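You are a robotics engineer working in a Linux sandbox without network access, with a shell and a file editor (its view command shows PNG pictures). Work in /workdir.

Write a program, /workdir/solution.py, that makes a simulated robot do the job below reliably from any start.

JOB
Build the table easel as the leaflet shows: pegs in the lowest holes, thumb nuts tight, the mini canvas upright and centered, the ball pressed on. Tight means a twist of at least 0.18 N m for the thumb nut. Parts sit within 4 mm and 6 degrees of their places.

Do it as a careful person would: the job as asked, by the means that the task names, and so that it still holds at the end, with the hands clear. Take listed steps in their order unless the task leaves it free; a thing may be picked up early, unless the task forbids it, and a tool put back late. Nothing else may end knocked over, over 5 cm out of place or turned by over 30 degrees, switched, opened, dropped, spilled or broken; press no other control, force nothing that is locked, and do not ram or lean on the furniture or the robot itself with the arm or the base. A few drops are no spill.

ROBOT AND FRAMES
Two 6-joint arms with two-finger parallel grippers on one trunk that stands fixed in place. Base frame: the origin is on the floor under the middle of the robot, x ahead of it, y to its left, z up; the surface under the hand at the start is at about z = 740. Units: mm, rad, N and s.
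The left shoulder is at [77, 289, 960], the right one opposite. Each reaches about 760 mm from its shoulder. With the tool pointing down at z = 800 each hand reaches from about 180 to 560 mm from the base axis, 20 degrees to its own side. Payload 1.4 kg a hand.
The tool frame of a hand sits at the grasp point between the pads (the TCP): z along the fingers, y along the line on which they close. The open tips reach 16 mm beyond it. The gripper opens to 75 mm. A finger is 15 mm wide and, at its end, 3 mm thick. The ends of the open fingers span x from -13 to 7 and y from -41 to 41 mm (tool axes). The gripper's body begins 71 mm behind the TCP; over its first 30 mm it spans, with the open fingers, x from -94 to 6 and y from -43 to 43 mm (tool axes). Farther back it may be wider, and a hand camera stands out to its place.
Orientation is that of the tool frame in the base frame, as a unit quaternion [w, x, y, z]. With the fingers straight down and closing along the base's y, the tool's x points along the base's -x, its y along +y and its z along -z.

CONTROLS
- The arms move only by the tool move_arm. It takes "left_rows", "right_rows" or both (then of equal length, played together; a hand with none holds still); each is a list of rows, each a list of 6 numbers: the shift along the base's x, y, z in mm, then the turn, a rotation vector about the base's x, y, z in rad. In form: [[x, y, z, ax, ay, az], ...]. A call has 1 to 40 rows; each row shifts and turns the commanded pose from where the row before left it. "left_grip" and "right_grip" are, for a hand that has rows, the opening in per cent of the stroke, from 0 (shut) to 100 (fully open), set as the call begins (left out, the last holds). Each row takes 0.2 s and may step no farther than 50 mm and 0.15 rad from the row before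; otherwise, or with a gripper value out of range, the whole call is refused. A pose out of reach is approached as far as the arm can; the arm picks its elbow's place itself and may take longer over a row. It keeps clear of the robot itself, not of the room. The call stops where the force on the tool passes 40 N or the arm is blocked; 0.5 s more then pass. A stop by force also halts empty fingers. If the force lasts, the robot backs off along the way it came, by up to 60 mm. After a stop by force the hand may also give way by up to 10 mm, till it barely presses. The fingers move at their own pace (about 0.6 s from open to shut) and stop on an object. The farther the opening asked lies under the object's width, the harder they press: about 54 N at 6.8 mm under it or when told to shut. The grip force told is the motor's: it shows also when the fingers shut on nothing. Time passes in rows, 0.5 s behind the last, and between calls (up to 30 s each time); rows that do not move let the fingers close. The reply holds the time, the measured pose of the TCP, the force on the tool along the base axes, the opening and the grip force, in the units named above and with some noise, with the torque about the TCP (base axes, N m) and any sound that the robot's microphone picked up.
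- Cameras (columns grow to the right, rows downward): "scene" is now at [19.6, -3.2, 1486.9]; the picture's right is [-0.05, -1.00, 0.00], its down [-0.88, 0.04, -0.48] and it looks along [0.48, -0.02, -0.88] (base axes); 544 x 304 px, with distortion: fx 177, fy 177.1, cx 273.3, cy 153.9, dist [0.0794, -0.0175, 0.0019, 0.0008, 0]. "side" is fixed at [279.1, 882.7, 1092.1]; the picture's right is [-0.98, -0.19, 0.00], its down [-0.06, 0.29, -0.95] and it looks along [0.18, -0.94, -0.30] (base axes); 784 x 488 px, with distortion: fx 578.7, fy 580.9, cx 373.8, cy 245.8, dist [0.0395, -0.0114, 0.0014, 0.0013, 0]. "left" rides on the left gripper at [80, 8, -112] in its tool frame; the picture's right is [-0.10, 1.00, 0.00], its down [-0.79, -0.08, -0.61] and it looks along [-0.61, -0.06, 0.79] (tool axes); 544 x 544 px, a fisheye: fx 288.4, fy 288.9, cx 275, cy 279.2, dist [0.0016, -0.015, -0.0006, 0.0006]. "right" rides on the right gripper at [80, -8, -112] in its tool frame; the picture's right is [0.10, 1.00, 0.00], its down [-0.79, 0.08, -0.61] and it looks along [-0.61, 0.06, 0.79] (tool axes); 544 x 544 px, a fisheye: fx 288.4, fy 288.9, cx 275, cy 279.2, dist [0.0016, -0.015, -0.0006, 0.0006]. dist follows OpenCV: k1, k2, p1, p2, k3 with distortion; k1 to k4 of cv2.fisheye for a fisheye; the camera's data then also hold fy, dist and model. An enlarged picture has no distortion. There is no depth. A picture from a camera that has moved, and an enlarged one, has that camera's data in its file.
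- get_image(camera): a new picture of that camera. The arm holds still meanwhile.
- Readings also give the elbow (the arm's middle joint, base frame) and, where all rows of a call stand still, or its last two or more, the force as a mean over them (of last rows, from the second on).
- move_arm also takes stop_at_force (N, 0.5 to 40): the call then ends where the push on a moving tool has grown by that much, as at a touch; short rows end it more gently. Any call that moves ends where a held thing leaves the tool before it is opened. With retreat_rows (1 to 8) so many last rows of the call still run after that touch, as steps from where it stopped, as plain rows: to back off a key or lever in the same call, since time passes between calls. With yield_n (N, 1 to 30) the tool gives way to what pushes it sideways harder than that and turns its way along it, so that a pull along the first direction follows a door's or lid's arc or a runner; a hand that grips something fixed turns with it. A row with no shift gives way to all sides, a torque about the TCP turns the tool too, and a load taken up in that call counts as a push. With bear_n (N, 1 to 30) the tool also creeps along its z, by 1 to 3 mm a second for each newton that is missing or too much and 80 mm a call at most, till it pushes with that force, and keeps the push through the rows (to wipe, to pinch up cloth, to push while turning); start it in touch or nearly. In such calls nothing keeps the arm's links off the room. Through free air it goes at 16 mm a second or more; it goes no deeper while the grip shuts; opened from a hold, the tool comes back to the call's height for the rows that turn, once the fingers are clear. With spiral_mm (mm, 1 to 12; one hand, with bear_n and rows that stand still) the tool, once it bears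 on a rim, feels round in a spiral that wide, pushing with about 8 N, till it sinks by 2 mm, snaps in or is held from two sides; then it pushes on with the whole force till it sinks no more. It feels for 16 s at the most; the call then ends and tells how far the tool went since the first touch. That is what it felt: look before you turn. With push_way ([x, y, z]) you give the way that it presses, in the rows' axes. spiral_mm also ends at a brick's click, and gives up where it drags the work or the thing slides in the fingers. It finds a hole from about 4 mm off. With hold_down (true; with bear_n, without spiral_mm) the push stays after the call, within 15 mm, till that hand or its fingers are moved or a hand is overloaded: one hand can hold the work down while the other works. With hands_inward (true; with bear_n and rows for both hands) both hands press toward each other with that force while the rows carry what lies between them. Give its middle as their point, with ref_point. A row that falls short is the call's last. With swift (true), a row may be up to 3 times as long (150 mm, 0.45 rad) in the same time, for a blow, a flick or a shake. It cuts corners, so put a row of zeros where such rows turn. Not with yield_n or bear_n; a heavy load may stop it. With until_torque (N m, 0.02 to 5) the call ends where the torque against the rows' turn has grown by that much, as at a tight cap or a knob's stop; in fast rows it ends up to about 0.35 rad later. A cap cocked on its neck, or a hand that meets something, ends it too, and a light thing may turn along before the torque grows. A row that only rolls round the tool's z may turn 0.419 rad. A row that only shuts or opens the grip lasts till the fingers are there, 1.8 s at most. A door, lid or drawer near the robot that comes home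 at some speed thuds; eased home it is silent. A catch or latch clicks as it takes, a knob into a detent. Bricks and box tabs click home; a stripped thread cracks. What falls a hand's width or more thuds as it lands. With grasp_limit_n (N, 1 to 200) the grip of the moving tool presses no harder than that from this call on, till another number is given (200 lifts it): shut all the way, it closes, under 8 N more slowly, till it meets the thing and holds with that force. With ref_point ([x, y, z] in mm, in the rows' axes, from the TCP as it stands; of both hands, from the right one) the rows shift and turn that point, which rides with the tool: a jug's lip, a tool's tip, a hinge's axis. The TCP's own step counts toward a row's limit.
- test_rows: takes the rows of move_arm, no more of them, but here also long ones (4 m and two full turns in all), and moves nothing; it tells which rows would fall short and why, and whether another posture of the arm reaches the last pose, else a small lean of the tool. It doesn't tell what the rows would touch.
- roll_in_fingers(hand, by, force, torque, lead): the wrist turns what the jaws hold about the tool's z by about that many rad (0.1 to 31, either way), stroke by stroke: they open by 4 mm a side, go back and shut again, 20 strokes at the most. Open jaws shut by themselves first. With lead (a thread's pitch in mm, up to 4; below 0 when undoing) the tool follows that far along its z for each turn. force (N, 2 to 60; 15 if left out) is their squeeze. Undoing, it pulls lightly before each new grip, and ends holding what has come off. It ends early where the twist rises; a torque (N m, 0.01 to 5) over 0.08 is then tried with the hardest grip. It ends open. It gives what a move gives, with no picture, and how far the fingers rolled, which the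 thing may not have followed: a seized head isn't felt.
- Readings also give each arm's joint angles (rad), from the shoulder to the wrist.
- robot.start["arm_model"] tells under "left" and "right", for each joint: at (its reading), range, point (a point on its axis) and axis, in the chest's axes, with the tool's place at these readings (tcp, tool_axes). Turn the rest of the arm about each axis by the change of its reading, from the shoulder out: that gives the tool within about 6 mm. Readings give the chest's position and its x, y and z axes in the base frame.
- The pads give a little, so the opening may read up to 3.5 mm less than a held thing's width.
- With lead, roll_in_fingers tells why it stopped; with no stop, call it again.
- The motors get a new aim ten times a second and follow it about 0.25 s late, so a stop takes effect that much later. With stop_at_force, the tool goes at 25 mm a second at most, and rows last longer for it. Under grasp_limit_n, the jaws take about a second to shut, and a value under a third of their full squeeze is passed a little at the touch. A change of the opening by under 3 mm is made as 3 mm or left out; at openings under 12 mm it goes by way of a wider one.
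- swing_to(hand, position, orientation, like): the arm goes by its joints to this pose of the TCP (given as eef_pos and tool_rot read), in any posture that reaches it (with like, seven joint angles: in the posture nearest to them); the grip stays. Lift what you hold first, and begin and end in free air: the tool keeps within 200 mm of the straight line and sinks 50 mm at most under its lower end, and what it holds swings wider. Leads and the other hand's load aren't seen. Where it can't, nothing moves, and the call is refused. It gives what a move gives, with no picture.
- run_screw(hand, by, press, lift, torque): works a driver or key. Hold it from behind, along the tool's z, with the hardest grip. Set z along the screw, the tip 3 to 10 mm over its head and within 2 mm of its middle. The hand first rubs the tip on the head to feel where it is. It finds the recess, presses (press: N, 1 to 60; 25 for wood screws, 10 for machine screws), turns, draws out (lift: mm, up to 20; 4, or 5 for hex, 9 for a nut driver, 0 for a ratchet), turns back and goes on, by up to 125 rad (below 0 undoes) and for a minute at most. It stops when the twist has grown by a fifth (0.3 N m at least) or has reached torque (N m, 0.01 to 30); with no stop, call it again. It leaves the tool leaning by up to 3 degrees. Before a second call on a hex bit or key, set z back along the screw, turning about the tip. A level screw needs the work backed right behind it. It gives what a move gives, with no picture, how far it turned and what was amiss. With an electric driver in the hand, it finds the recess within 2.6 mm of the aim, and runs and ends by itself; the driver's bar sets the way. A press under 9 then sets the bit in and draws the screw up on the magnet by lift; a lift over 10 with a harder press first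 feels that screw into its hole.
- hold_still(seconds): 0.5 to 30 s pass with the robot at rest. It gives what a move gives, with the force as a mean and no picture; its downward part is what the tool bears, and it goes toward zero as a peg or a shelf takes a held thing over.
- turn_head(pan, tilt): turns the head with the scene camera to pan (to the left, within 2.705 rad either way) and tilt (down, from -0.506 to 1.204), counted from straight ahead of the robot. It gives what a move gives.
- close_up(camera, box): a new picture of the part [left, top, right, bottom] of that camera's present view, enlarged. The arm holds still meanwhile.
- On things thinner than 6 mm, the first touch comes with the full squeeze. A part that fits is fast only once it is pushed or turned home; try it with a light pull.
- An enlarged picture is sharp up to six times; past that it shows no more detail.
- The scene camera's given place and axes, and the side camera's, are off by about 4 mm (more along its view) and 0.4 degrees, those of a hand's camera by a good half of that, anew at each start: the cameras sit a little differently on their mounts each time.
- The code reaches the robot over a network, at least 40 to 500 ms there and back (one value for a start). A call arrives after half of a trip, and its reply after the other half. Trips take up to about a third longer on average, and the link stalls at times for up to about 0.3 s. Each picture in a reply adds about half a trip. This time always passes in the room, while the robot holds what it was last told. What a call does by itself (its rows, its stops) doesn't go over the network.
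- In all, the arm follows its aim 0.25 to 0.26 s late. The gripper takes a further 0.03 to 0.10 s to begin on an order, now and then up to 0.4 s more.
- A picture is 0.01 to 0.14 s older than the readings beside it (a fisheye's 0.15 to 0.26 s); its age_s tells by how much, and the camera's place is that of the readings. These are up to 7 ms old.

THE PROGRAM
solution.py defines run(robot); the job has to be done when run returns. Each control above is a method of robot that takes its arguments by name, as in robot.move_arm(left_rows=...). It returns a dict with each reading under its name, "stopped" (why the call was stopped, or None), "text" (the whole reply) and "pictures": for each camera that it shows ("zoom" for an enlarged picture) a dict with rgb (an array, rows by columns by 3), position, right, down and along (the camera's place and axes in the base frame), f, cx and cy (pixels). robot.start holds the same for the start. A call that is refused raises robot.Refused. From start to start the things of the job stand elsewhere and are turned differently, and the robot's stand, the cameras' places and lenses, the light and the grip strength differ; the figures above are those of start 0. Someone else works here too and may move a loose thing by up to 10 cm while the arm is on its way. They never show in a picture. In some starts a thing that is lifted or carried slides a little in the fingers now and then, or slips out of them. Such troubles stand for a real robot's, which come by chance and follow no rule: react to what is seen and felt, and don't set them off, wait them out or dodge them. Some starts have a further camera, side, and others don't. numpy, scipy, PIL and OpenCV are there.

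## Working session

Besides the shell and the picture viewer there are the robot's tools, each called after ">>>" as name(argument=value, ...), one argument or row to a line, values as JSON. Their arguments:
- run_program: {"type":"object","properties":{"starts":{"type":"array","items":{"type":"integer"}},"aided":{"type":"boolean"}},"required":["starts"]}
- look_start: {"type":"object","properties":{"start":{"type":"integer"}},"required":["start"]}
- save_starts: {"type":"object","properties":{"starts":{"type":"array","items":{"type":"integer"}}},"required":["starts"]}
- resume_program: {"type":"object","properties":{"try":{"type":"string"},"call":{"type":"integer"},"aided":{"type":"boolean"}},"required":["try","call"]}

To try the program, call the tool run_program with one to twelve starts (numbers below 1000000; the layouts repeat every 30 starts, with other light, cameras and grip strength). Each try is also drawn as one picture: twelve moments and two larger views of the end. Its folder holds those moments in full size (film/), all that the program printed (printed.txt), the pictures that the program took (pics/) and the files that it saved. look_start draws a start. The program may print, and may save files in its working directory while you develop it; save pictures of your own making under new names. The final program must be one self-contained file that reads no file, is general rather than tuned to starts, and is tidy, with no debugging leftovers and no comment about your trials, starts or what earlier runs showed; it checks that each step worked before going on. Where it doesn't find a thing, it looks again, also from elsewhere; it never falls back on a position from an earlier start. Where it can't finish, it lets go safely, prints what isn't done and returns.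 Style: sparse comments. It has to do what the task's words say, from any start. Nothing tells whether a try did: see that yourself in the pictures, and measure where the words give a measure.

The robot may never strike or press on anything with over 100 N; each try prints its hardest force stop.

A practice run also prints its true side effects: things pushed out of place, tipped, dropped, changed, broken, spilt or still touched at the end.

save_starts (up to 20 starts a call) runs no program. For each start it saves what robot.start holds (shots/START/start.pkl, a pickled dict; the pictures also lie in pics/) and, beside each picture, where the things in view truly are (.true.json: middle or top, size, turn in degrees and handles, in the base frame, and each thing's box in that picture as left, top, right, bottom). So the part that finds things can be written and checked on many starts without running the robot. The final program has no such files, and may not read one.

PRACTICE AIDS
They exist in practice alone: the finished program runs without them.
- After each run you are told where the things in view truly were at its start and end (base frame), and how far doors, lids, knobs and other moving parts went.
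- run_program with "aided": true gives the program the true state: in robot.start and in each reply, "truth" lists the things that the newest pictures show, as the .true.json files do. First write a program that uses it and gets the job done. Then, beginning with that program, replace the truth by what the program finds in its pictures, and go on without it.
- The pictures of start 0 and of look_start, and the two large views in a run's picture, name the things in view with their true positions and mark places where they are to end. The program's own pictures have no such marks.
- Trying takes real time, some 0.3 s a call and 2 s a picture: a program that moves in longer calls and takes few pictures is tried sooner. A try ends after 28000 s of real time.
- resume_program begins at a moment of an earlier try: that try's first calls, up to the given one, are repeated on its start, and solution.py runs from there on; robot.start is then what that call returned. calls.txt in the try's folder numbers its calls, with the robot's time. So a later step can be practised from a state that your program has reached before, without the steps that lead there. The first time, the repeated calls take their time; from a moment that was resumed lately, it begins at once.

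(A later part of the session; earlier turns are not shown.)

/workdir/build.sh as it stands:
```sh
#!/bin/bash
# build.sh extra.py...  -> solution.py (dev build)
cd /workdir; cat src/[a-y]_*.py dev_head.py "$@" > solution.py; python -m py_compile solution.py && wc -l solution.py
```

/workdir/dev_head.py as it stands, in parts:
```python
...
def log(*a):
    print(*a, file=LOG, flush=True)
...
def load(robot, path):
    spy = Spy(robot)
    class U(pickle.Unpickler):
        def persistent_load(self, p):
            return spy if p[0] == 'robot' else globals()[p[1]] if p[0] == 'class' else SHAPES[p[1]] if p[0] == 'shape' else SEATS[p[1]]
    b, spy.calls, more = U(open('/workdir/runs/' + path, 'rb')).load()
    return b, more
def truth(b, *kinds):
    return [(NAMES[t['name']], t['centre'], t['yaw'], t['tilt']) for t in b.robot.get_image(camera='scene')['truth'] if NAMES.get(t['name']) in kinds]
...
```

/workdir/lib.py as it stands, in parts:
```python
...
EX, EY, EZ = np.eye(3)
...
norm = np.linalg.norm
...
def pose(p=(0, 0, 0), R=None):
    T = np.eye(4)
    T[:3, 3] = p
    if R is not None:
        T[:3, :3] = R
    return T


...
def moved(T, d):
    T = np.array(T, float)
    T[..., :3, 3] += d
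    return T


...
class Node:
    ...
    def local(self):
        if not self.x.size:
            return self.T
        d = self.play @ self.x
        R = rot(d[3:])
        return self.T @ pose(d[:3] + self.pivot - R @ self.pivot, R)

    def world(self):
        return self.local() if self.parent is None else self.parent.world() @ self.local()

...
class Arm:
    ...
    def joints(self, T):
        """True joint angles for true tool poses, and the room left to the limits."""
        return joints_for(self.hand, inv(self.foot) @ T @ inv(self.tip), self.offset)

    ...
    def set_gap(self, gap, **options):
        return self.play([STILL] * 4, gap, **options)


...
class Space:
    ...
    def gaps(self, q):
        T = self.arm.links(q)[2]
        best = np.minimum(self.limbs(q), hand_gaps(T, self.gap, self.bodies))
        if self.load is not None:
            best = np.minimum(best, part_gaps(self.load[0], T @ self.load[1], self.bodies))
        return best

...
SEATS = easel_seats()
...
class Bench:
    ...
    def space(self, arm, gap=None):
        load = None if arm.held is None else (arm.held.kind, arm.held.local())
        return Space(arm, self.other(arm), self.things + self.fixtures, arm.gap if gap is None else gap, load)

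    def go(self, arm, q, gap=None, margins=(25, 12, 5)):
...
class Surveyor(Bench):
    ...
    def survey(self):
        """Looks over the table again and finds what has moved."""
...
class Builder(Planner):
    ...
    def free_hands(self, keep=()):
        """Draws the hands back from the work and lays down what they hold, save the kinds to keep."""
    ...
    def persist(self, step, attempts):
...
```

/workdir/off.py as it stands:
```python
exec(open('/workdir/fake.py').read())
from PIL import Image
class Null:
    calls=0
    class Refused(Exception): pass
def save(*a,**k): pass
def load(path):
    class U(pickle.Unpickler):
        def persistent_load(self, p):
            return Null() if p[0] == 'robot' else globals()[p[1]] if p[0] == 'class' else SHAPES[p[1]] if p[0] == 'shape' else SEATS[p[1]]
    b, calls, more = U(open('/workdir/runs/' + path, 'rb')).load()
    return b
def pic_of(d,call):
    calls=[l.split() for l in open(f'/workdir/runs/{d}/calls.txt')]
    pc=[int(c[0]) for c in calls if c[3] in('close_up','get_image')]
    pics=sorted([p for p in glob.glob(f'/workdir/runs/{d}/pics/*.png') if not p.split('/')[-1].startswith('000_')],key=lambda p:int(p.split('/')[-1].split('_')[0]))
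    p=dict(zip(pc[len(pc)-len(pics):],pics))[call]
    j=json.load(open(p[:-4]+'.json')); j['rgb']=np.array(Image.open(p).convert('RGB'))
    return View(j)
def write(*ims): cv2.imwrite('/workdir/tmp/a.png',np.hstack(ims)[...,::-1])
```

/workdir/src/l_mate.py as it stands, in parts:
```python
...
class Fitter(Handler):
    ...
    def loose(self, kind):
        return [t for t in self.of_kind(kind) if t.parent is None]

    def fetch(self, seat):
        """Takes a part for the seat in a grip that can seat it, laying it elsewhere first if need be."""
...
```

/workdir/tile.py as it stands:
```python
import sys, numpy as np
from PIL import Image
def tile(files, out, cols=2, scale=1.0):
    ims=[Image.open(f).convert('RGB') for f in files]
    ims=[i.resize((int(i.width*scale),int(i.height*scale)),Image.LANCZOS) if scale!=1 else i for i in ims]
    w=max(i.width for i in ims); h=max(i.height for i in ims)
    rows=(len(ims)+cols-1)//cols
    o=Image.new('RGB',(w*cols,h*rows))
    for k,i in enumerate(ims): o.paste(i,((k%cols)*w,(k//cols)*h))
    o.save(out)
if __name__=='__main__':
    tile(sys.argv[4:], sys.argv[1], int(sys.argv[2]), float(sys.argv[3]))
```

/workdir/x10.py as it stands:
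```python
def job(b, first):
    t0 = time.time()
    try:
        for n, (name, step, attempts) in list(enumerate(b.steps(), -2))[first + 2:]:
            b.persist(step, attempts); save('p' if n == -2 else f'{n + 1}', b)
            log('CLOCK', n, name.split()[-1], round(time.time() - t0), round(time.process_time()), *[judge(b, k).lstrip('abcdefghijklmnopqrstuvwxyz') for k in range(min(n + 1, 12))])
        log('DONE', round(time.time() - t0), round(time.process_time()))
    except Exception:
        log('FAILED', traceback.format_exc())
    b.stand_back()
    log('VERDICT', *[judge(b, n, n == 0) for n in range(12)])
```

```bash
cd /workdir && cut -c1-220 runs/042_start1/log.txt | grep -v "stroke\|shown\|#" | head -90
```

```text
DIRECT nut right 2.69 [[-1.0, 0.0, 0.0, 0.0], [0.0, 1.0, 0.0, 0.0], [0.0, 0.0, -1.0, 19.0]]
look nut 0.86 [1.31] [-0.47 -0.02  0.    0.    0.    1.04] [-0.01  0.01  0.47 -0.01  0.05 -0.01]
look nut 0.92 [1.41] [0.2  0.27 0.   0.   0.   0.92] [ 0.08 -0.08 -0.28  0.01  0.03  0.  ]
at grip [-0.35 -0.68  0.45  0.05  0.04 -0.01] None [0.02 0.06 1.35]
shut 24.6 26 [-0.09 -0.13  1.03]
hold nut 0.81 [ 0.8   0.33 -1.39 -0.11 -0.67  0.14] 24.6
DROPPED [('nut', [531.0, -318.0, 747.0], -168.0, 0), ('nut', [486.0, -412.0, 747.0], -57.0, 0)]
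line up [0.8]
TROUBLE the nut has slipped from the fingers 
SAVED t372 call 372
stand 0.8648223240825099
confirm base 0.78 0.99
confirm mast 0.98 0.9
confirm block 0.97 0.96
confirm clamp 0.93 0.98
confirm nut 0.95 0.89
confirm ball 0.86 1.0
   try nut 0 0.76 [ 526.46 -324.7 ] 0 1.43
   try nut 1 0.76 [ 529.43 -326.18] 0 1.33
   try nut 2 0.88 [ 522.17 -313.95] -165 1.25
   try nut 2 0.86 [ 525.8  -330.42] 15 1.16
   try nut 2 0.84 [ 532.46 -322.19] 90 1.15
   try nut 2 0.84 [ 515.75 -320.38] -105 1.31
found nut [ 526.32 -323.53  747.  ]
examine nut [-0.12  0.13  0.99] 10 [ 0.83  0.28 -0.16] [ 0.83  0.28 -0.16]
examine nut [-0.32 -0.84  0.44] 0 [ 0.82 -0.09 -0.3 ] [ 0.82  0.09 -0.23]
DIRECT nut right 2.69 [[1.0, 0.0, 0.0, 0.0], [-0.0, -1.0, 0.0, 0.0], [0.0, -0.0, -1.0, 19.0]]
look nut 0.88 [1.34] [ 0.76 -0.48  0.    0.    0.   -0.4 ] [-0.02 -0.    0.62 -0.02  0.04 -0.01]
look nut 0.92 [1.39] [-0.46  0.35  0.    0.    0.   -1.46] [ 0.17  0.11 -0.39  0.    0.01  0.  ]
at grip [-0.26  0.5   0.31  0.   -0.15  0.37] None [-0.23  0.14  1.35]
shut 24.3 26 [-0.1   0.3   0.74]
hold nut 0.79 [-0.64 -0.32 -1.15 -0.31  0.01 -0.1 ] 24.3
line up [0.36]
hold nut 0.77 [-0.02 -0.3   0.02 -0.38  0.11 -0.01] 24.3
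eye 646 1 2.17 233 [-0.39 -0.84 -0.38] [-0.02  0.48 -0.88]
   watch nut 0.42 [('nut', 0.68), ('base', 0.86), ('upright', 0.4), ('upright', 0.0), ('peg', 0.0), ('peg', 0.0), ('ledge', 0.87), ('rail', 0.76)] [array([ 1.24, -2.55, -0.92, -0.18, -0.03,  0.08]), array([ 3.24,  2.68, 
   watch nut 0.71 [('nut', 0.74), ('base', 0.85), ('upright', 0.78), ('upright', 0.0), ('peg', 0.0), ('peg', 0.0), ('ledge', 0.97), ('rail', 0.94)] [array([ 2.55, -2.46, -0.72, -0.08,  0.01,  0.07]), array([ 2.66,  3.25,
 sight [ 0.62 -1.43 30.    0.93 -0.48 -0.46] at 11.599999999999994 [ 0.62 -0.05  0.72]
SAVED 6h400 call 400
   watch nut 0.76 [('nut', 0.75), ('base', 0.83), ('upright', 0.83), ('upright', 0.0), ('peg', 0.0), ('peg', 0.0), ('ledge', 0.98), ('rail', 0.93)] [array([ 0.18, -0.24, -0.37, -0.1 , -0.01, -0.06]), array([ 0.75, -0.26,
 sight [ 0.39 -1.19 17.31 -0.19  0.37 -0.07] at 11.599999999999994 [ 0.2 -0.4  0.4]
   watch nut 0.75 [('nut', 0.75), ('base', 0.86), ('upright', 0.84), ('upright', 0.0), ('peg', 0.0), ('peg', 0.0), ('ledge', 0.85), ('rail', 0.94)] [array([-0.06,  0.25,  0.29, -0.02,  0.  ,  0.  ]), array([ 0.09, -0.24,
 sight [-0.02  0.67 13.94  0.03  0.38 -0.19] at 11.599999999999994 [0.5 0.6 0.4]
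   watch nut 0.75 [('nut', 0.73), ('base', 0.89), ('upright', 0.8), ('upright', 0.0), ('peg', 0.0), ('peg', 0.0), ('ledge', 0.83), ('rail', 0.93)] [array([-0.14,  0.11,  0.15, -0.02, -0.  , -0.09]), array([ 0.48, -0.35, 
 sight [ 0.48  0.08  6.46  0.34 -0.22  0.01] at 11.599999999999994 [-1.  -0.5 -2.7]
   rivals [ 6.41  0.    3.    9.   12.  ] [1.24 0.35 0.9  1.16 0.78]
   watch nut 0.77 [('nut', 0.8), ('base', 0.76), ('upright', 0.77), ('upright', 0.0), ('peg', 0.0), ('peg', 0.0), ('ledge', 0.95), ('rail', 0.96)] [array([ 0.06, -0.34, -0.13, -0.1 , -0.05,  0.07]), array([ 0.9 ,  0.  , 
 seated [ 0.49  0.15  6.41  0.01 -0.42  0.04]
STROKE right 157.5
   watch nut 0.82 [('nut', 0.81), ('base', 0.67), ('upright', 0.75), ('upright', 0.0), ('peg', 0.0), ('peg', 0.0), ('ledge', 0.89), ('rail', 0.95)] [array([ 0.13, -0.1 ,  0.02, -0.02,  0.  ,  0.02])]
 seated [ 0.06  0.31  7.79 -0.3   0.27  0.06]
   watch nut 0.82 [('nut', 0.8), ('base', 0.65), ('upright', 0.79), ('upright', 0.8), ('peg', 0.42), ('peg', 0.0), ('ledge', 0.91), ('rail', 0.95)] [array([ 0.26, -0.08,  0.18, -0.02, -0.15,  0.05])]
 seated [ 0.37  0.09  7.46 -0.02 -0.48  0.08]
   watch nut 0.82 [('nut', 0.81), ('base', 0.67), ('upright', 0.8), ('upright', 0.83), ('peg', 0.0), ('peg', 0.0), ('ledge', 0.94), ('rail', 0.95)] [array([ 0.3 ,  0.1 ,  0.34,  0.06,  0.03, -0.01])]
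 seated [ 0.89 -0.39  5.63 -0.04 -0.25  0.14]
   watch nut 0.85 [('nut', 0.83), ('base', 0.68), ('upright', 0.8), ('upright', 0.81), ('peg', 0.48), ('peg', 0.0), ('ledge', 0.92), ('rail', 0.95)] [array([ 0.08,  0.  ,  0.01,  0.01, -0.15,  0.02])]
 seated [ 0.87 -0.26  4.41  0.3   0.17  0.01]
   watch nut 0.84 [('nut', 0.82), ('base', 0.69), ('upright', 0.83), ('upright', 0.81), ('peg', 0.0), ('peg', 0.0), ('ledge', 0.92), ('rail', 0.94)] [array([ 0.03,  0.03,  0.07, -0.02, -0.01,  0.01])]
 seated [ 1.15 -0.03  2.79  0.29  0.11 -0.05]
   watch nut 0.86 [('nut', 0.84), ('base', 0.68), ('upright', 0.78), ('upright', 0.8), ('peg', 0.0), ('peg', 0.0), ('ledge', 0.92), ('rail', 0.94)] [array([ 0.21,  0.02,  0.09,  0.05, -0.07,  0.  ])]
 seated [ 1.02 -0.33  1.64  0.09 -0.14 -0.01]
   watch nut 0.85 [('nut', 0.84), ('base', 0.67), ('upright', 0.79), ('upright', 0.81), ('peg', 0.0), ('peg', 0.0), ('ledge', 0.94), ('rail', 0.95)] [array([ 0.11, -0.07,  0.14,  0.  , -0.04, -0.01])]
 seated [ 0.89 -0.3   0.82  0.13 -0.19 -0.01]
   rivals [0.62 3.   6.  ] [1.34 1.3  0.33]
   watch nut 0.88 [('nut', 0.87), ('base', 0.68), ('upright', 0.79), ('upright', 0.78), ('peg', 0.0), ('peg', 0.0), ('ledge', 0.93), ('rail', 0.96)] [array([-0.14,  0.19,  0.16, -0.01, -0.05, -0.01])]
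 seated [ 0.87 -0.32  0.66  0.27 -0.41 -0.  ]
SAVED 7 call 461
CLOCK 6 nut 192 16 [0,0,0] [0,1,0] [0,-2,-1] [0,-1,0] [0,0,-1] [-1,1,1] [0,1,0]
DONE 192 16
VERDICT upright[0,0,0] upright[0,1,0] peg[0,-2,-1] peg[0,-1,0] ledge[0,0,-1] rail[-1,1,1] nut[0,1,0] nut[-130,1,0] mast[387,79,-130] canvas[468,-261,-126] clamp[158,-253,-273] ball[-104,-276,-318]
```

```bash
cd /workdir && cat > x15.py <<'E'
def old(robot, path):
    b, more = load(robot, path)
    b.__dict__.setdefault('steady', set()); b.__dict__.setdefault('dropped', set())
    for t in b.things: t.__dict__.setdefault('fallen', False)
    return b
def run(robot):
    b = old(robot, 'DIR/state_NN.pkl'); n = NN
    rng = np.random.default_rng(SEED); kind = SEATS[n].kind
    for t in b.loose(kind)[1:]: t.kind0 = 1
    def once():
        arm = b.fetch(SEATS[n])
        up = arm.held.world()[2, :3]
        log('GOT', kind, up, truth(b, kind))
        spots, cost = b.spots(arm.held)
        cost = cost + norm(spots[:, :2, 3] - (430, 0), axis=1) / 100
        for i in np.argsort(cost)[:30]:
            Ts = np.array([moved(pose(spots[i][:3, 3], Rotation.random(random_state=rng).as_matrix()), EZ * (HEIGHT + 20)) for _ in range(600)])
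            q, room = arm.joints(Ts); k = np.flatnonzero(room > 0.1)
            if not len(k): continue
            k = k[b.space(arm, 60).gaps(q[k]) > 12]
            if not len(k): continue
            k = k[np.argmin((Ts[k] @ arm.held.local())[:, 2, 2] + rng.uniform(0, 0.5, len(k)))]
            b.go(arm, q[k]); break
        log('DROPPING', arm.held.world()[2, :3], arm.held.world()[:3, 3])
        arm.set_gap(60); arm.set_gap(0); b.robot.hold_still(seconds=3)
        log('DROPPED', truth(b, kind))
        b.free_hands(); b.survey()
    for _ in range(TIMES):
        try: b.persist(once, 4)
        except Exception: log('FAILED', traceback.format_exc()); return
    steps = b.steps()
    Builder.steps = lambda self: steps[:n + 3]
    job(b, n)
E
cat > drop.sh <<'E'
#!/bin/bash
# drop.sh dir n seed height times
sed "s/DIR/$1/; s/NN/$2/g; s/SEED/$3/g; s/HEIGHT/$4/; s/TIMES/$5/" x15.py > tmp/x15.py; ./build.sh x10.py tmp/x15.py
E
./drop.sh 039_start1 7 1 50 5
```

```text
2869 solution.py
```

>>> resume_program(
  try="039_start1",
  call=433,
  aided=true,
)

```text
start 1: the program ran to its end; ended at 1825 s after 259 calls; force stops 0; side effects: none; picture: runs/043_start1/film.png
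truly, at the start (base frame, mm): easel base middle [551.0, 133.0, 764.0], turned 5.0 degrees; easel upright middle [566.0, 399.0, 748.0], turned -11.0 degrees; ledge peg middle [392.0, -389.0, 747.0], turned -2.0 degrees; easel upright middle [451.0, 337.0, 748.0], turned 12.0 degrees; ledge peg middle [378.0, 53.0, 747.0], turned -51.0 degrees; canvas ledge middle [574.0, -83.0, 750.0], turned 20.0 degrees; cross rail middle [549.0, -243.0, 748.0], turned 17.0 degrees; easel mast middle [378.0, 291.0, 746.0], turned 0.0 degrees; mini canvas middle [738.0, 366.0, 821.0], turned -99.0 degrees; canvas clamp middle [723.0, 56.0, 753.0], turned -112.0 degrees; thumb nut middle [494.0, -326.0, 747.0], turned -168.0 degrees; thumb nut middle [420.0, -159.0, 747.0], turned 130.0 degrees; mast ball middle [729.0, -206.0, 751.0], turned -16.0 degrees; peg holder middle [410.0, -300.0, 755.0], turned -90.0 degrees
truly, at the end (base frame, mm): easel base middle [418.0, -95.0, 764.0], turned 89.0 degrees; easel upright middle [428.0, -160.0, 848.0], turned 89.0 degrees; ledge peg middle [440.0, -160.0, 803.0], turned 93.0 degrees; easel upright middle [430.0, -30.0, 848.0], turned 88.0 degrees; canvas ledge middle [448.0, -96.0, 821.0], turned 89.0 degrees; cross rail middle [415.0, -95.0, 916.0], turned 89.0 degrees; easel mast middle [378.0, 291.0, 746.0], turned 0.0 degrees; mini canvas middle [738.0, 366.0, 821.0], turned -99.0 degrees; canvas clamp middle [723.0, 56.0, 753.0], turned -112.0 degrees; thumb nut middle [412.0, -160.0, 930.0], turned -82.0 degrees; thumb nut middle [415.0, -30.0, 930.0], turned -41.0 degrees; mast ball middle [729.0, -206.0, 751.0], turned -16.0 degrees; peg holder middle [410.0, -300.0, 755.0], turned -90.0 degrees; wine charm box middle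 [430.0, -740.0, 753.0], turned -82.0 degrees
```

```bash
cd /workdir && cat > dl.sh <<'E'
#!/bin/bash
grep -E "^(GOT|DROP|TROUBLE|FAILED|examine|STAGED|found|DONE|CLOCK|MISS|Traceback|[A-Za-z]*Error|put )" runs/$1/log.txt | cut -c1-200
E
chmod +x dl.sh; ./dl.sh 043_start1
```

```text
GOT nut [-0.01 -0.    1.  ] [('nut', [416.0, -162.0, 930.0], -82.0, 11), ('nut', [486.0, -412.0, 766.0], -57.0, 0)]
DROPPING [-0.9  -0.14  0.41] [419.08  79.   821.67]
DROPPED [('nut', [416.0, -162.0, 930.0], -82.0, 11), ('nut', [446.0, 82.0, 747.0], -58.0, 0)]
found nut [443.44  78.32 747.  ]
examine nut [-0.03  0.03  1.  ] 9 [ 0.98  0.33 -0.11] [ 0.98  0.33 -0.11]
examine nut [-0.38  0.87  0.32] 6 [ 0.82 -0.02 -0.18] [ 0.89  0.15 -0.2 ]
GOT nut [-0.01  0.01  1.  ] [('nut', [416.0, -162.0, 930.0], -82.0, 11), ('nut', [445.0, 82.0, 768.0], -58.0, 1)]
DROPPING [0.2  0.94 0.27] [431.19  61.01 823.42]
DROPPED [('nut', [416.0, -162.0, 930.0], -82.0, 11), ('nut', [471.0, 63.0, 747.0], -180.0, 180)]
found nut [466.15  59.06 747.  ]
examine nut [-0.09 -0.06  0.99] 6 [ 0.72  0.42 -0.22] [ 0.72  0.42 -0.22]
examine nut [-0.11  0.91  0.39] 15 [-0.01  0.81 -0.1 ] [ 0.34  0.62 -0.22]
STAGED True ('left', np.float64(5.4), array([482.35, 487.96, 755.33]))
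put None [-1.93 -1.46  2.18] [ 0.13  0.61  0.05  0.18  0.14 -0.08]
examine nut [-0.01  0.05  1.  ] 32 [-0.98 -0.36  0.88] [-0.98 -0.36  0.88]
examine nut [-0.81 -0.43  0.39] 32 [-0.44 -0.41  0.74] [-0.72 -0.38  0.81]
GOT nut [ 0.   -1.    0.04] [('nut', [415.0, -162.0, 930.0], -82.0, 11), ('nut', [487.0, 487.0, 773.0], 54.0, 90)]
DROPPING [ 0.54 -0.45 -0.71] [414.77  72.74 851.81]
DROPPED [('nut', [415.0, -162.0, 930.0], -82.0, 11), ('nut', [393.0, 111.0, 747.0], -68.0, 0)]
found nut [390.51 107.34 747.  ]
examine nut [ 0.01 -0.1   1.  ] 2 [ 0.89  0.24 -0.18] [ 0.89  0.24 -0.18]
examine nut [-0.13  0.93  0.34] 1 [ 0.88 -0.04 -0.18] [ 0.88  0.09 -0.25]
GOT nut [ 0.01 -0.    1.  ] [('nut', [415.0, -162.0, 930.0], -82.0, 11), ('nut', [393.0, 112.0, 768.0], -68.0, 0)]
DROPPING [-0.7   0.57  0.42] [444.75  82.89 820.9 ]
DROPPED [('nut', [415.0, -162.0, 930.0], -82.0, 11), ('nut', [475.0, 99.0, 747.0], -44.0, 0)]
found nut [472.82  94.72 747.  ]
examine nut [-0.02  0.04  1.  ] 9 [ 0.98  0.29 -0.3 ] [ 0.98  0.29 -0.3 ]
examine nut [-0.89 -0.26  0.37] 2 [ 0.91 -0.11 -0.28] [ 0.94  0.09 -0.3 ]
GOT nut [-0.01 -0.01  1.  ] [('nut', [415.0, -162.0, 930.0], -82.0, 11), ('nut', [476.0, 100.0, 767.0], -43.0, 1)]
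DROPPING [ 0.91 -0.19  0.37] [439.41  64.64 819.19]
DROPPED [('nut', [415.0, -162.0, 930.0], -82.0, 11), ('nut', [433.0, 87.0, 753.0], 166.0, 90)]
found nut [430.9   83.61 752.75]
examine nut [-0.04 -0.09  0.99] 24 [-0.78 -0.3   0.7 ] [-0.78 -0.3   0.7 ]
examine nut [-0.44  0.84  0.32] 24 [-0.25 -0.33  0.86] [-0.52 -0.32  0.78]
CLOCK 7 nut 202 81 [0,0,0] [0,1,0] [0,-1,0] [-130,-1,0] [0,0,-1] [0,3,1] [0,2,0] [0,1,0]
DONE 202 81
```

```bash
cd /workdir && ./drop.sh 039_start1 11 1 25 4
```

```text
2869 solution.py
```

>>> resume_program(
  try="039_start1",
  call=670,
  aided=true,
)

```text
start 1: the program ran to its end; ended at 3036 s after 539 calls; force stops 0; side effects: none; picture: runs/044_start1/film.png
truly, at the start (base frame, mm): easel base middle [551.0, 133.0, 764.0], turned 5.0 degrees; easel upright middle [566.0, 399.0, 748.0], turned -11.0 degrees; ledge peg middle [392.0, -389.0, 747.0], turned -2.0 degrees; easel upright middle [451.0, 337.0, 748.0], turned 12.0 degrees; ledge peg middle [378.0, 53.0, 747.0], turned -51.0 degrees; canvas ledge middle [574.0, -83.0, 750.0], turned 20.0 degrees; cross rail middle [549.0, -243.0, 748.0], turned 17.0 degrees; easel mast middle [378.0, 291.0, 746.0], turned 0.0 degrees; mini canvas middle [738.0, 366.0, 821.0], turned -99.0 degrees; canvas clamp middle [723.0, 56.0, 753.0], turned -112.0 degrees; thumb nut middle [494.0, -326.0, 747.0], turned -168.0 degrees; thumb nut middle [420.0, -159.0, 747.0], turned 130.0 degrees; mast ball middle [729.0, -206.0, 751.0], turned -16.0 degrees; peg holder middle [410.0, -300.0, 755.0], turned -90.0 degrees
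truly, at the end (base frame, mm): easel base middle [421.0, -96.0, 764.0], turned 89.0 degrees; easel upright middle [430.0, -161.0, 848.0], turned 89.0 degrees; easel upright middle [433.0, -31.0, 848.0], turned 88.0 degrees; canvas ledge middle [451.0, -97.0, 821.0], turned 89.0 degrees; cross rail middle [418.0, -96.0, 916.0], turned 89.0 degrees; easel mast middle [423.0, -96.0, 887.0], turned 89.0 degrees; mini canvas middle [446.0, -107.0, 898.0], turned 88.0 degrees; canvas clamp middle [418.0, -96.0, 976.0], turned 89.0 degrees; thumb nut middle [415.0, -161.0, 930.0], turned -82.0 degrees; thumb nut middle [417.0, -31.0, 930.0], turned 8.0 degrees; mast ball middle [398.0, -95.0, 1014.0], turned -43.0 degrees; peg holder middle [410.0, -300.0, 755.0], turned -90.0 degrees; wine charm box middle [430.0, -740.0, 753.0], turned -82.0 degrees
```

```bash
cd /workdir && ./dl.sh 044_start1;  ./drop.sh 039_start16 10 1 50 5
```

```text
STAGED False ('right', np.float64(2.16), array([ 501.12, -359.36,  739.94]))
put None [-2.84  0.88  3.49] [ 0.8  -0.    0.83  1.41  1.1  -2.57]
GOT ball [0.01 0.   1.  ] [('ball', [506.0, -355.0, 771.0], 5.0, 0)]
DROPPING [-0.23 -0.92  0.32] [463.26  93.01 798.62]
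DROPPED [('ball', [483.0, 156.0, 752.0], 25.0, 134)]
found ball [483.49 152.16 751.48]
examine ball [ 0.01 -0.01  1.  ] 29 [0.35 0.61 0.63 0.45 0.45 0.03] [0.35 0.61 0.63 0.45 0.45 0.03]
examine ball [-0.11  0.92  0.36] 44 [0.46 0.54 0.47 0.71 0.69 0.1 ] [0.39 0.55 0.55 0.58 0.57 0.05]
examine ball [-0.81 -0.43  0.4 ] 44 [0.41 0.38 0.4  0.64 0.7  0.07] [0.37 0.44 0.34 0.6  0.52 0.05]
examine ball [-0.81  0.41  0.42] 44 [0.66 0.63 0.75 0.64 0.57 0.33] [0.44 0.48 0.44 0.59 0.53 0.11]
STAGED True ('left', np.float64(0.79), array([493.31, 556.07, 747.14]))
put None [-2.08 -2.74  1.2 ] [-0.46  0.45  0.13  0.07 -0.08  0.08]
examine ball [-0.08  0.04  1.  ] 10 [ 0.73  0.64  0.66  0.46  0.26 -0.  ] [ 0.73  0.64  0.66  0.46  0.26 -0.  ]
examine ball [-0.77 -0.56  0.31] 23 [0.38 0.53 0.51 0.54 0.4  0.19] [0.52 0.57 0.53 0.44 0.33 0.06]
examine ball [-0.79  0.48  0.38] 35 [0.57 0.61 0.67 0.6  0.48 0.3 ] [0.48 0.58 0.58 0.41 0.32 0.1 ]
examine ball [ 0.18 -0.87  0.47] 35 [0.52 0.6  0.61 0.63 0.51 0.36] [0.48 0.56 0.59 0.45 0.29 0.16]
GOT ball [-0.07  0.99  0.14] [('ball', [503.0, 553.0, 773.0], -84.0, 44)]
DROPPING [-0.33  0.73 -0.6 ] [425.1   48.22 823.42]
DROPPED [('ball', [400.0, 87.0, 752.0], -49.0, 134)]
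found ball [398.14  84.36 751.48]
examine ball [ 0.05 -0.05  1.  ] 37 [0.45 0.61 0.61 0.61 0.55 0.1 ] [0.45 0.61 0.61 0.61 0.55 0.1 ]
examine ball [0.14 0.9  0.4 ] 28 [0.64 0.63 0.65 0.72 0.52 0.38] [0.54 0.62 0.63 0.62 0.54 0.22]
examine ball [-0.87  0.19  0.46] 19 [0.31 0.62 0.58 0.62 0.48 0.3 ] [0.45 0.56 0.49 0.5  0.5  0.24]
examine ball [-0.4  -0.74  0.54] 37 [0.53 0.48 0.46 0.67 0.42 0.12] [0.45 0.51 0.43 0.51 0.47 0.2 ]
STAGED True None
put None [-0.35  0.22  1.35] [-0.09  0.19  0.3   0.11  0.15 -0.16]
STAGED True None
put None [-0.09 -0.18  1.13] [-1.16 -0.15 -0.69 -0.25 -0.   -0.  ]
STAGED True ('left', np.float64(0.59), array([404.99, 210.91, 747.24]))
put None [-0.39  0.42  1.84] [-0.56  0.22 -0.29  0.09  0.16 -0.02]
examine ball [-0.03  0.02  1.  ] 3 [-2.32 -2.87 -2.43 -3.9  -3.67 -3.85] [-2.32 -2.87 -2.43 -3.9  -3.67 -3.85]
TROUBLE the ball isn't where it was 
found ball [406.77 182.15 751.48]
examine ball [-0.08  0.06  1.  ] 6 [0.9  0.27 0.32 0.44 0.33 0.1 ] [0.9  0.27 0.32 0.44 0.33 0.1 ]
examine ball [-0.59 -0.7   0.4 ] 6 [0.43 0.51 0.55 0.52 0.53 0.66] [0.64 0.37 0.41 0.41 0.29 0.37]
examine ball [-0.88  0.25  0.41] 6 [0.52 0.66 0.67 0.69 0.58 0.7 ] [0.59 0.44 0.48 0.43 0.28 0.47]
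examine ball [ 0.63 -0.57  0.52] 6 [0.68 0.67 0.63 0.6  0.35 0.69] [0.61 0.47 0.52 0.43 0.29 0.53]
GOT ball [-0.01  0.    1.  ] [('ball', [407.0, 185.0, 771.0], -76.0, 179)]
DROPPING [-1.   -0.03  0.04] [419.11  62.26 803.77]
DROPPED [('ball', [415.0, 55.0, 752.0], -10.0, 163)]
found ball [413.65  51.09 751.48]
examine ball [0.01 0.03 1.  ] 14 [0.71 0.75 0.62 0.54 0.55 0.61] [0.71 0.75 0.62 0.54 0.55 0.61]
examine ball [-0.47 -0.76  0.45] 14 [0.5  0.52 0.56 0.5  0.63 0.6 ] [0.6  0.63 0.52 0.46 0.59 0.6 ]
examine ball [-0.69  0.63  0.36] 2 [0.53 0.49 0.55 0.48 0.6  0.56] [0.57 0.5  0.53 0.45 0.57 0.58]
examine ball [0.1  0.92 0.38] 61 [0.39 0.54 0.56 0.54 0.65 0.56] [0.52 0.48 0.49 0.43 0.56 0.57]
STAGED True ('left', np.float64(0.56), array([483.21, 457.44, 752.72]))
put None [-1.86  0.15  1.61] [-0.94  0.26 -0.88 -0.21  0.15 -0.12]
examine ball [0.13 0.09 0.99] 21 [0.64 0.69 0.67 0.36 0.2  0.12] [0.64 0.69 0.67 0.36 0.2  0.12]
examine ball [-0.82 -0.46  0.35] 30 [0.5  0.67 0.75 0.54 0.58 0.27] [0.56 0.61 0.66 0.43 0.31 0.19]
examine ball [-0.71  0.58  0.4 ] 30 [0.63 0.64 0.65 0.72 0.75 0.55] [0.58 0.6  0.64 0.45 0.44 0.31]
examine ball [ 0.37 -0.82  0.44] 30 [0.41 0.59 0.61 0.56 0.35 0.2 ] [0.53 0.54 0.56 0.42 0.39 0.27]
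GOT ball [-0.05  0.98  0.2 ] [('ball', [481.0, 468.0, 773.0], -5.0, 79)]
DROPPING [ 0.16  0.78 -0.6 ] [432.45  55.36 819.51]
DROPPED [('ball', [452.0, 173.0, 752.0], -26.0, 103)]
found ball [451.43 170.48 751.48]
examine ball [-0.02  0.03  1.  ] 14 [ 0.51  0.67  0.66  0.52  0.18 -0.07] [ 0.51  0.67  0.66  0.52  0.18 -0.07]
examine ball [-0.59 -0.67  0.46] 32 [0.47 0.61 0.66 0.6  0.45 0.19] [0.48 0.57 0.62 0.53 0.22 0.05]
examine ball [-0.83  0.37  0.42] 32 [0.48 0.6  0.72 0.62 0.45 0.27] [0.48 0.52 0.56 0.54 0.21 0.11]
examine ball [0.11 0.78 0.62] 47 [0.47 0.5  0.52 0.63 0.39 0.28] [0.47 0.49 0.53 0.56 0.24 0.15]
TROUBLE the ball isn't in the fingers as it should be 
put None [-0.6   0.19  1.82] [ 0.06  0.76 -0.95  0.21  0.09  0.17]
TROUBLE the ball isn't in the fingers as it should be 
put None [-0.73  0.53  3.33] [-0.62 -0.06 -0.96 -0.04 -0.1   0.07]
TROUBLE the ball isn't in the fingers as it should be 
put None [-0.33 -0.35  1.48] [ 0.51 -0.54 -0.8  -0.04 -0.01 -0.2 ]
TROUBLE the ball isn't in the fingers as it should be 
put None [-2.7   1.4   0.75] [ 0.47 -0.08 -0.45 -0.04  0.22 -0.22]
TROUBLE the ball isn't in the fingers as it should be 
put None [-0.59 -0.67  1.25] [ 0.77  0.57  0.54 -0.14 -0.13 -0.09]
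TROUBLE the ball isn't in the fingers as it should be 
put None [-3.61  0.88  2.28] [-0.09 -0.02 -0.79 -0.17  0.26 -0.04]
TROUBLE the ball isn't in the fingers as it should be 
put None [0.   0.52 1.15] [-0.56 -0.87 -0.25 -0.3   0.28  0.09]
CLOCK 11 ball 332 202 [0,1,0] [0,2,0] [129,-2,0] [-1,-2,0] [0,1,-1] [0,4,0] [0,3,0] [0,2,0] [0,4,0] [-11,5,-1] [0,6,-1] [0,7,0]
DONE 332 202
2869 solution.py
```

>>> resume_program(
  try="039_start16",
  call=626,
  aided=true,
)

```text
start 16: the program ran to its end; ended at 2563 s after 494 calls; force stops 2, the hardest at 48 N; side effects: none; picture: runs/045_start16/film.png
truly, at the start (base frame, mm): easel base middle [504.0, 202.0, 764.0], turned -98.0 degrees; easel upright middle [376.0, 467.0, 748.0], turned -5.0 degrees; ledge peg middle [681.0, -245.0, 747.0], turned -162.0 degrees; easel upright middle [457.0, 422.0, 748.0], turned 8.0 degrees; ledge peg middle [368.0, -107.0, 747.0], turned -74.0 degrees; canvas ledge middle [452.0, 26.0, 750.0], turned -4.0 degrees; cross rail middle [518.0, -75.0, 748.0], turned 23.0 degrees; easel mast middle [317.0, 487.0, 746.0], turned 2.0 degrees; mini canvas middle [685.0, 443.0, 821.0], turned -89.0 degrees; canvas clamp middle [664.0, -65.0, 753.0], turned -167.0 degrees; thumb nut middle [422.0, -313.0, 747.0], turned -100.0 degrees; thumb nut middle [645.0, 136.0, 747.0], turned 107.0 degrees; mast ball middle [449.0, -218.0, 751.0], turned -66.0 degrees; wine charm box middle [380.0, -640.0, 753.0], turned -82.0 degrees; peg holder middle [360.0, -200.0, 755.0], turned -90.0 degrees; varnish jar middle [380.0, -740.0, 760.0], turned -90.0 degrees
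truly, at the end (base frame, mm): easel base middle [408.0, 4.0, 764.0], turned 163.0 degrees; easel upright middle [349.0, 32.0, 848.0], turned -17.0 degrees; ledge peg middle [353.0, 44.0, 803.0], turned 153.0 degrees; easel upright middle [473.0, -5.0, 848.0], turned -18.0 degrees; ledge peg middle [478.0, 8.0, 803.0], turned 157.0 degrees; canvas ledge middle [417.0, 32.0, 821.0], turned 163.0 degrees; cross rail middle [407.0, 0.0, 915.0], turned -17.0 degrees; easel mast middle [409.0, 5.0, 887.0], turned -17.0 degrees; mini canvas middle [415.0, 27.0, 898.0], turned 163.0 degrees; canvas clamp middle [408.0, -1.0, 976.0], turned 163.0 degrees; thumb nut middle [469.0, -21.0, 930.0], turned -133.0 degrees; thumb nut middle [345.0, 17.0, 930.0], turned 92.0 degrees; mast ball middle [449.0, -218.0, 751.0], turned -66.0 degrees; wine charm box middle [380.0, -640.0, 753.0], turned -82.0 degrees; canvas holder middle [571.0, 441.0, 755.0], turned -89.0 degrees; varnish jar middle [380.0, -740.0, 760.0], turned -90.0 degrees
```

```bash
cd /workdir && ./dl.sh 045_start16
```

```text
GOT clamp [ 0. -0.  1.] [('clamp', [663.0, -66.0, 773.0], -167.0, 0)]
DROPPING [ 0.26 -0.67  0.69] [526.52 165.67 812.61]
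DROPPED [('clamp', [467.0, 198.0, 753.0], 85.0, 0)]
found clamp [467.4 193.8 753.5]
examine clamp [-0.   -0.04  1.  ] 4 [ 0.99  0.12  0.31  0.31 -0.04 -0.04] [ 0.99  0.12  0.31  0.31 -0.04 -0.04]
examine clamp [-0.7   0.57  0.43] 2 [ 0.88  0.15 -0.59 -0.59 -0.45 -0.38] [ 0.93  0.13 -0.16 -0.15 -0.39 -0.39]
GOT clamp [ 0.01 -0.    1.  ] [('clamp', [469.0, 197.0, 773.0], 85.0, 0)]
DROPPING [ 0.9  -0.41 -0.15] [477.84 132.72 831.81]
DROPPED [('clamp', [427.0, 118.0, 765.0], 53.0, 90)]
found clamp [427.44 113.27 765.  ]
examine clamp [ 0.11 -0.01  0.99] 50 [-0.58 -0.55  0.05  0.06  0.98  0.98] [-0.58 -0.55  0.05  0.06  0.98  0.98]
examine clamp [-0.74  0.58  0.34] 61 [-0.67 -0.6  -0.09 -0.1   0.91  0.94] [-0.62 -0.63 -0.02 -0.02  0.94  0.96]
GOT clamp [ 1.  0. -0.] [('clamp', [427.0, 119.0, 783.0], 7.0, 90)]
DROPPING [ 0.47  0.36 -0.81] [474.62 126.71 863.99]
DROPPED [('clamp', [637.0, 159.0, 753.0], 97.0, 0)]
found clamp [638.95 154.42 753.5 ]
examine clamp [-0.2  -0.02  0.98] 3 [ 0.99  0.62 -0.    0.01 -0.17 -0.17] [ 0.99  0.62 -0.    0.01 -0.17 -0.17]
examine clamp [-0.04  0.88  0.48] 3 [ 0.96 -0.04 -0.45 -0.44 -0.44 -0.44] [ 0.97  0.29 -0.28 -0.27 -0.35 -0.39]
STAGED False ('left', np.float64(1.56), array([439.66, 196.62, 740.  ]))
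put None [-2.52  0.53  4.28] [-1.52 -0.43 -0.36  0.29  0.11 -0.12]
GOT clamp [-0.    0.01  1.  ] [('clamp', [437.0, 199.0, 772.0], 103.0, 0)]
DROPPING [-0.88  0.46 -0.14] [474.95 184.94 825.06]
DROPPED [('clamp', [493.0, 206.0, 769.0], 173.0, 90)]
found clamp [492.74 201.93 769.  ]
examine clamp [-0.01 -0.06  1.  ] 35 [-0.61 -0.76  0.99  0.99 -0.07 -0.07] [-0.61 -0.76  0.99  0.99 -0.07 -0.07]
examine clamp [-0.79  0.45  0.41] 42 [-0.58 -0.52  0.65  0.96 -0.1  -0.12] [-0.59 -0.72  0.82  0.97 -0.12 -0.12]
STAGED False ('left', np.float64(1.59), array([ 292.94, -148.76,  769.  ]))
put None [-0.11  1.35  3.31] [-0.07  0.15 -0.04  0.14  0.02  0.  ]
GOT clamp [-0.  1.  0.] [('clamp', [305.0, -141.0, 789.0], 94.0, 90)]
DROPPING [-0.5   0.86 -0.08] [489.1  133.54 854.46]
DROPPED [('clamp', [484.0, 260.0, 753.0], 122.0, 180)]
found clamp [483.79 255.93 753.5 ]
examine clamp [-0.07 -0.06  1.  ] 21 [ 0.06  0.99  0.17  0.17 -0.05 -0.07] [ 0.06  0.99  0.17  0.17 -0.05 -0.07]
examine clamp [-0.22  0.87  0.45] 16 [-0.07  0.96 -0.51 -0.56 -0.45 -0.41] [-0.    0.97 -0.17 -0.19 -0.25 -0.28]
STAGED True ('left', np.float64(2.04), array([359.76, 466.58, 774.16]))
put None [-1.88 -0.1   1.84] [ 0.65 -0.59 -1.94 -0.07  0.07 -0.22]
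examine clamp [-0.02 -0.    1.  ] 24 [-0.21 -0.34  0.97  0.96 -0.18 -0.17] [-0.21 -0.34  0.97  0.96 -0.18 -0.17]
examine clamp [-0.2  -0.89  0.4 ] 43 [-0.47 -0.55  0.94  0.95  0.03  0.02] [-0.35 -0.46  0.95  0.96 -0.08 -0.07]
STAGED False ('left', np.float64(1.34), array([ 308.75, -338.27,  769.  ]))
put None [-2.13  6.38  1.24] [ 1.17 -0.25  0.4   0.09 -0.16  0.18]
MISS
MISS
MISS
TROUBLE the clamp can't be made out at the easel 
put None [ 4.03 -0.62  1.69] [ 6.14 -1.09 -1.31 -0.11 -1.63  0.94]
MISS
MISS
TROUBLE the clamp can't be made out at the easel 
put None [0.34 0.15 0.92] [ 0.43  0.74  2.15  0.47 -0.04  0.19]
found clamp [ 456.4  -372.77  753.5 ]
examine clamp [-0.02  0.05  1.  ] 23 [ 0.3   0.93  0.02  0.01 -0.04 -0.05] [ 0.3   0.93  0.02  0.01 -0.04 -0.05]
examine clamp [-0.75 -0.46  0.49] 23 [ 0.23  0.91 -0.54 -0.38 -0.44 -0.49] [ 0.24  0.92 -0.34 -0.2  -0.29 -0.3 ]
STAGED True ('right', np.float64(1.7), array([307.65, 251.68, 774.16]))
put None [-2.05 -3.97  2.56] [-0.26  1.83 -0.08  0.11  0.08 -0.16]
examine clamp [-0.05 -0.04  1.  ] 30 [-0.22 -0.19  0.99  0.98  0.26  0.27] [-0.22 -0.19  0.99  0.98  0.26  0.27]
examine clamp [ 0.58 -0.71  0.41] 24 [-0.65 -0.61  0.81  0.81 -0.28 -0.29] [-0.48 -0.44  0.89  0.89 -0.05 -0.05]
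CLOCK 10 clamp 510 136 [0,1,0] [0,2,0] [-1,-3,-1] [-1,0,0] [0,1,-1] [0,4,0] [-1,3,0] [-1,3,0] [-1,3,0] [0,5,-1] [-1,7,-1]
DONE 510 136
```

```bash
cd /workdir && grep -n "close_up" runs/044_start1/calls.txt | awk '$1+0>690' | head -40 | cut -c1-120; grep -n "examine\|DROPPED" runs/044_start1/log.txt | head -8 | cut -c1-100; ls runs/044_start1/pics | head -60 | tr '\n' ' '
```

```text
692:692 1624.0 s close_up
696:696 1629.4 s close_up
709:709 1669.2 s close_up
710:710 1669.4 s close_up
711:711 1669.7 s close_up
712:712 1669.9 s close_up
714:714 1679.3 s close_up
717:717 1695.9 s close_up
720:720 1715.9 s close_up
724:724 1738.7 s close_up
726:726 1749.5 s close_up
728:728 1751.4 s close_up
732:732 1756.9 s close_up
734:734 1765.8 s close_up
743:743 1787.3 s close_up
746:746 1805.5 s close_up
749:749 1822.0 s close_up
752:752 1838.3 s close_up
754:754 1848.6 s close_up
756:756 1850.5 s close_up
760:760 1856.0 s close_up
773:773 1889.0 s close_up
774:774 1889.2 s close_up
775:775 1889.4 s close_up
776:776 1889.6 s close_up
778:778 1900.5 s close_up
781:781 1918.7 s close_up
784:784 1936.6 s close_up
788:788 1960.1 s close_up
792:792 1982.1 s close_up
794:794 1984.0 s close_up
798:798 1989.5 s close_up
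800:800 1995.2 s close_up
808:808 2011.8 s close_up
810:810 2013.8 s close_up
814:814 2019.3 s close_up
816:816 2027.2 s close_up
824:824 2043.6 s close_up
826:826 2045.6 s close_up
830:830 2051.1 s close_up
18:DROPPED [('ball', [483.0, 156.0, 752.0], 25.0, 134)]
26:examine ball [ 0.01 -0.01  1.  ] 29 [0.35 0.61 0.63 0.45 0.45 0.03] [0.35 0.61 0.63 0.45 0.45 0.0
27:examine ball [-0.11  0.92  0.36] 44 [0.46 0.54 0.47 0.71 0.69 0.1 ] [0.39 0.55 0.55 0.58 0.57 0.0
28:examine ball [-0.81 -0.43  0.4 ] 44 [0.41 0.38 0.4  0.64 0.7  0.07] [0.37 0.44 0.34 0.6  0.52 0.0
29:examine ball [-0.81  0.41  0.42] 44 [0.66 0.63 0.75 0.64 0.57 0.33] [0.44 0.48 0.44 0.59 0.53 0.1
39:examine ball [-0.08  0.04  1.  ] 10 [ 0.73  0.64  0.66  0.46  0.26 -0.  ] [ 0.73  0.64  0.66  0.4
40:examine ball [-0.77 -0.56  0.31] 23 [0.38 0.53 0.51 0.54 0.4  0.19] [0.52 0.57 0.53 0.44 0.33 0.0
41:examine ball [-0.79  0.48  0.38] 35 [0.57 0.61 0.67 0.6  0.48 0.3 ] [0.48 0.58 0.58 0.41 0.32 0.1
1003_zoom.json 1003_zoom.png 1004_scene.json 1004_scene.png 1009_scene.json 1009_scene.png 1015_zoom.json 1015_zoom.png 1016_zoom.json 1016_zoom.png 1017_zoom.json 1017_zoom.png 1018_zoom.json 1018_zoom.png 1020_zoom.json 1020_zoom.png 1024_zoom.json 1024_zoom.png 1028_zoom.json 1028_zoom.png 1031_zoom.json 1031_zoom.png 1034_zoom.json 1034_zoom.png 1036_zoom.json 1036_zoom.png 1040_zoom.json 1040_zoom.png 1043_zoom.json 1043_zoom.png 1048_zoom.json 1048_zoom.png 1056_zoom.json 1056_zoom.png 1057_zoom.json 1057_zoom.png 1058_zoom.json 1058_zoom.png 1059_zoom.json 1059_zoom.png 1061_zoom.json 1061_zoom.png 1063_zoom.json 1063_zoom.png 1067_zoom.json 1067_zoom.png 1070_zoom.json 1070_zoom.png 1074_zoom.json 1074_zoom.png 1082_zoom.json 1082_zoom.png 1083_zoom.json 1083_zoom.png 1084_zoom.json 1084_zoom.png 1085_zoom.json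 1085_zoom.png 1087_zoom.json 1087_zoom.png 
```

```bash
cd /workdir/runs/044_start1/pics && python ../../../tile.py /workdir/tmp/a.png 4 0.6 714_zoom.png 717_zoom.png 720_zoom.png 724_zoom.png 743_zoom.png 746_zoom.png 749_zoom.png 752_zoom.png 778_zoom.png 781_zoom.png 784_zoom.png 788_zoom.png
```

```text
Traceback (most recent call last):
  File "/workdir/runs/044_start1/pics/../../../tile.py", line 12, in <module>
    tile(sys.argv[4:], sys.argv[1], int(sys.argv[2]), float(sys.argv[3]))
    ~~~~^^^^^^^^^^^^^^^^^^^^^^^^^^^^^^^^^^^^^^^^^^^^^^^^^^^^^^^^^^^^^^^^^
  File "/workdir/runs/044_start1/pics/../../../tile.py", line 4, in tile
    ims=[Image.open(f).convert('RGB') for f in files]
         ~~~~~~~~~~^^^
FileNotFoundError: [Errno 2] No such file or directory: '714_zoom.png'
```

View /workdir/tmp/a.png

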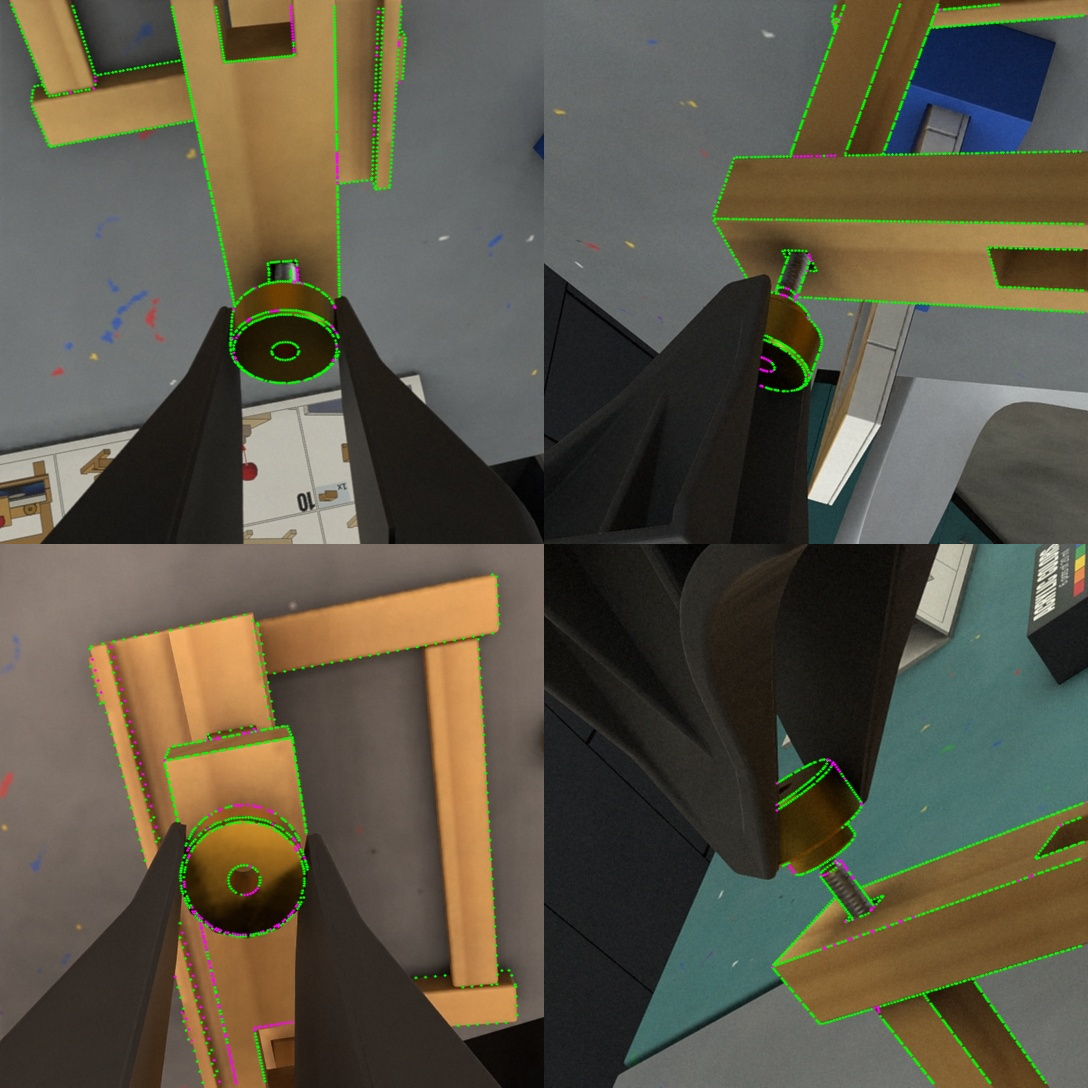

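```bash
cd /workdir && cat > t_q.py <<'E'
import pickle, glob, json, sys
exec(open('/workdir/off.py').read())
d=sys.argv[1]; cols=int(sys.argv[2]); size=int(sys.argv[3])
ims=[cv2.resize(pic_of(d,int(c)).rgb,(size,size),interpolation=cv2.INTER_AREA) for c in sys.argv[4:]]
while len(ims)%cols: ims.append(ims[0]*0)
write(np.vstack([np.hstack(ims[i:i+cols]) for i in range(0,len(ims),cols)]))
E
cp t_q.py calls.py; python calls.py 044_start1 4 300 714 717 720 724 743 746 749 752 778 781 784 788
```

```text
(no output)
```

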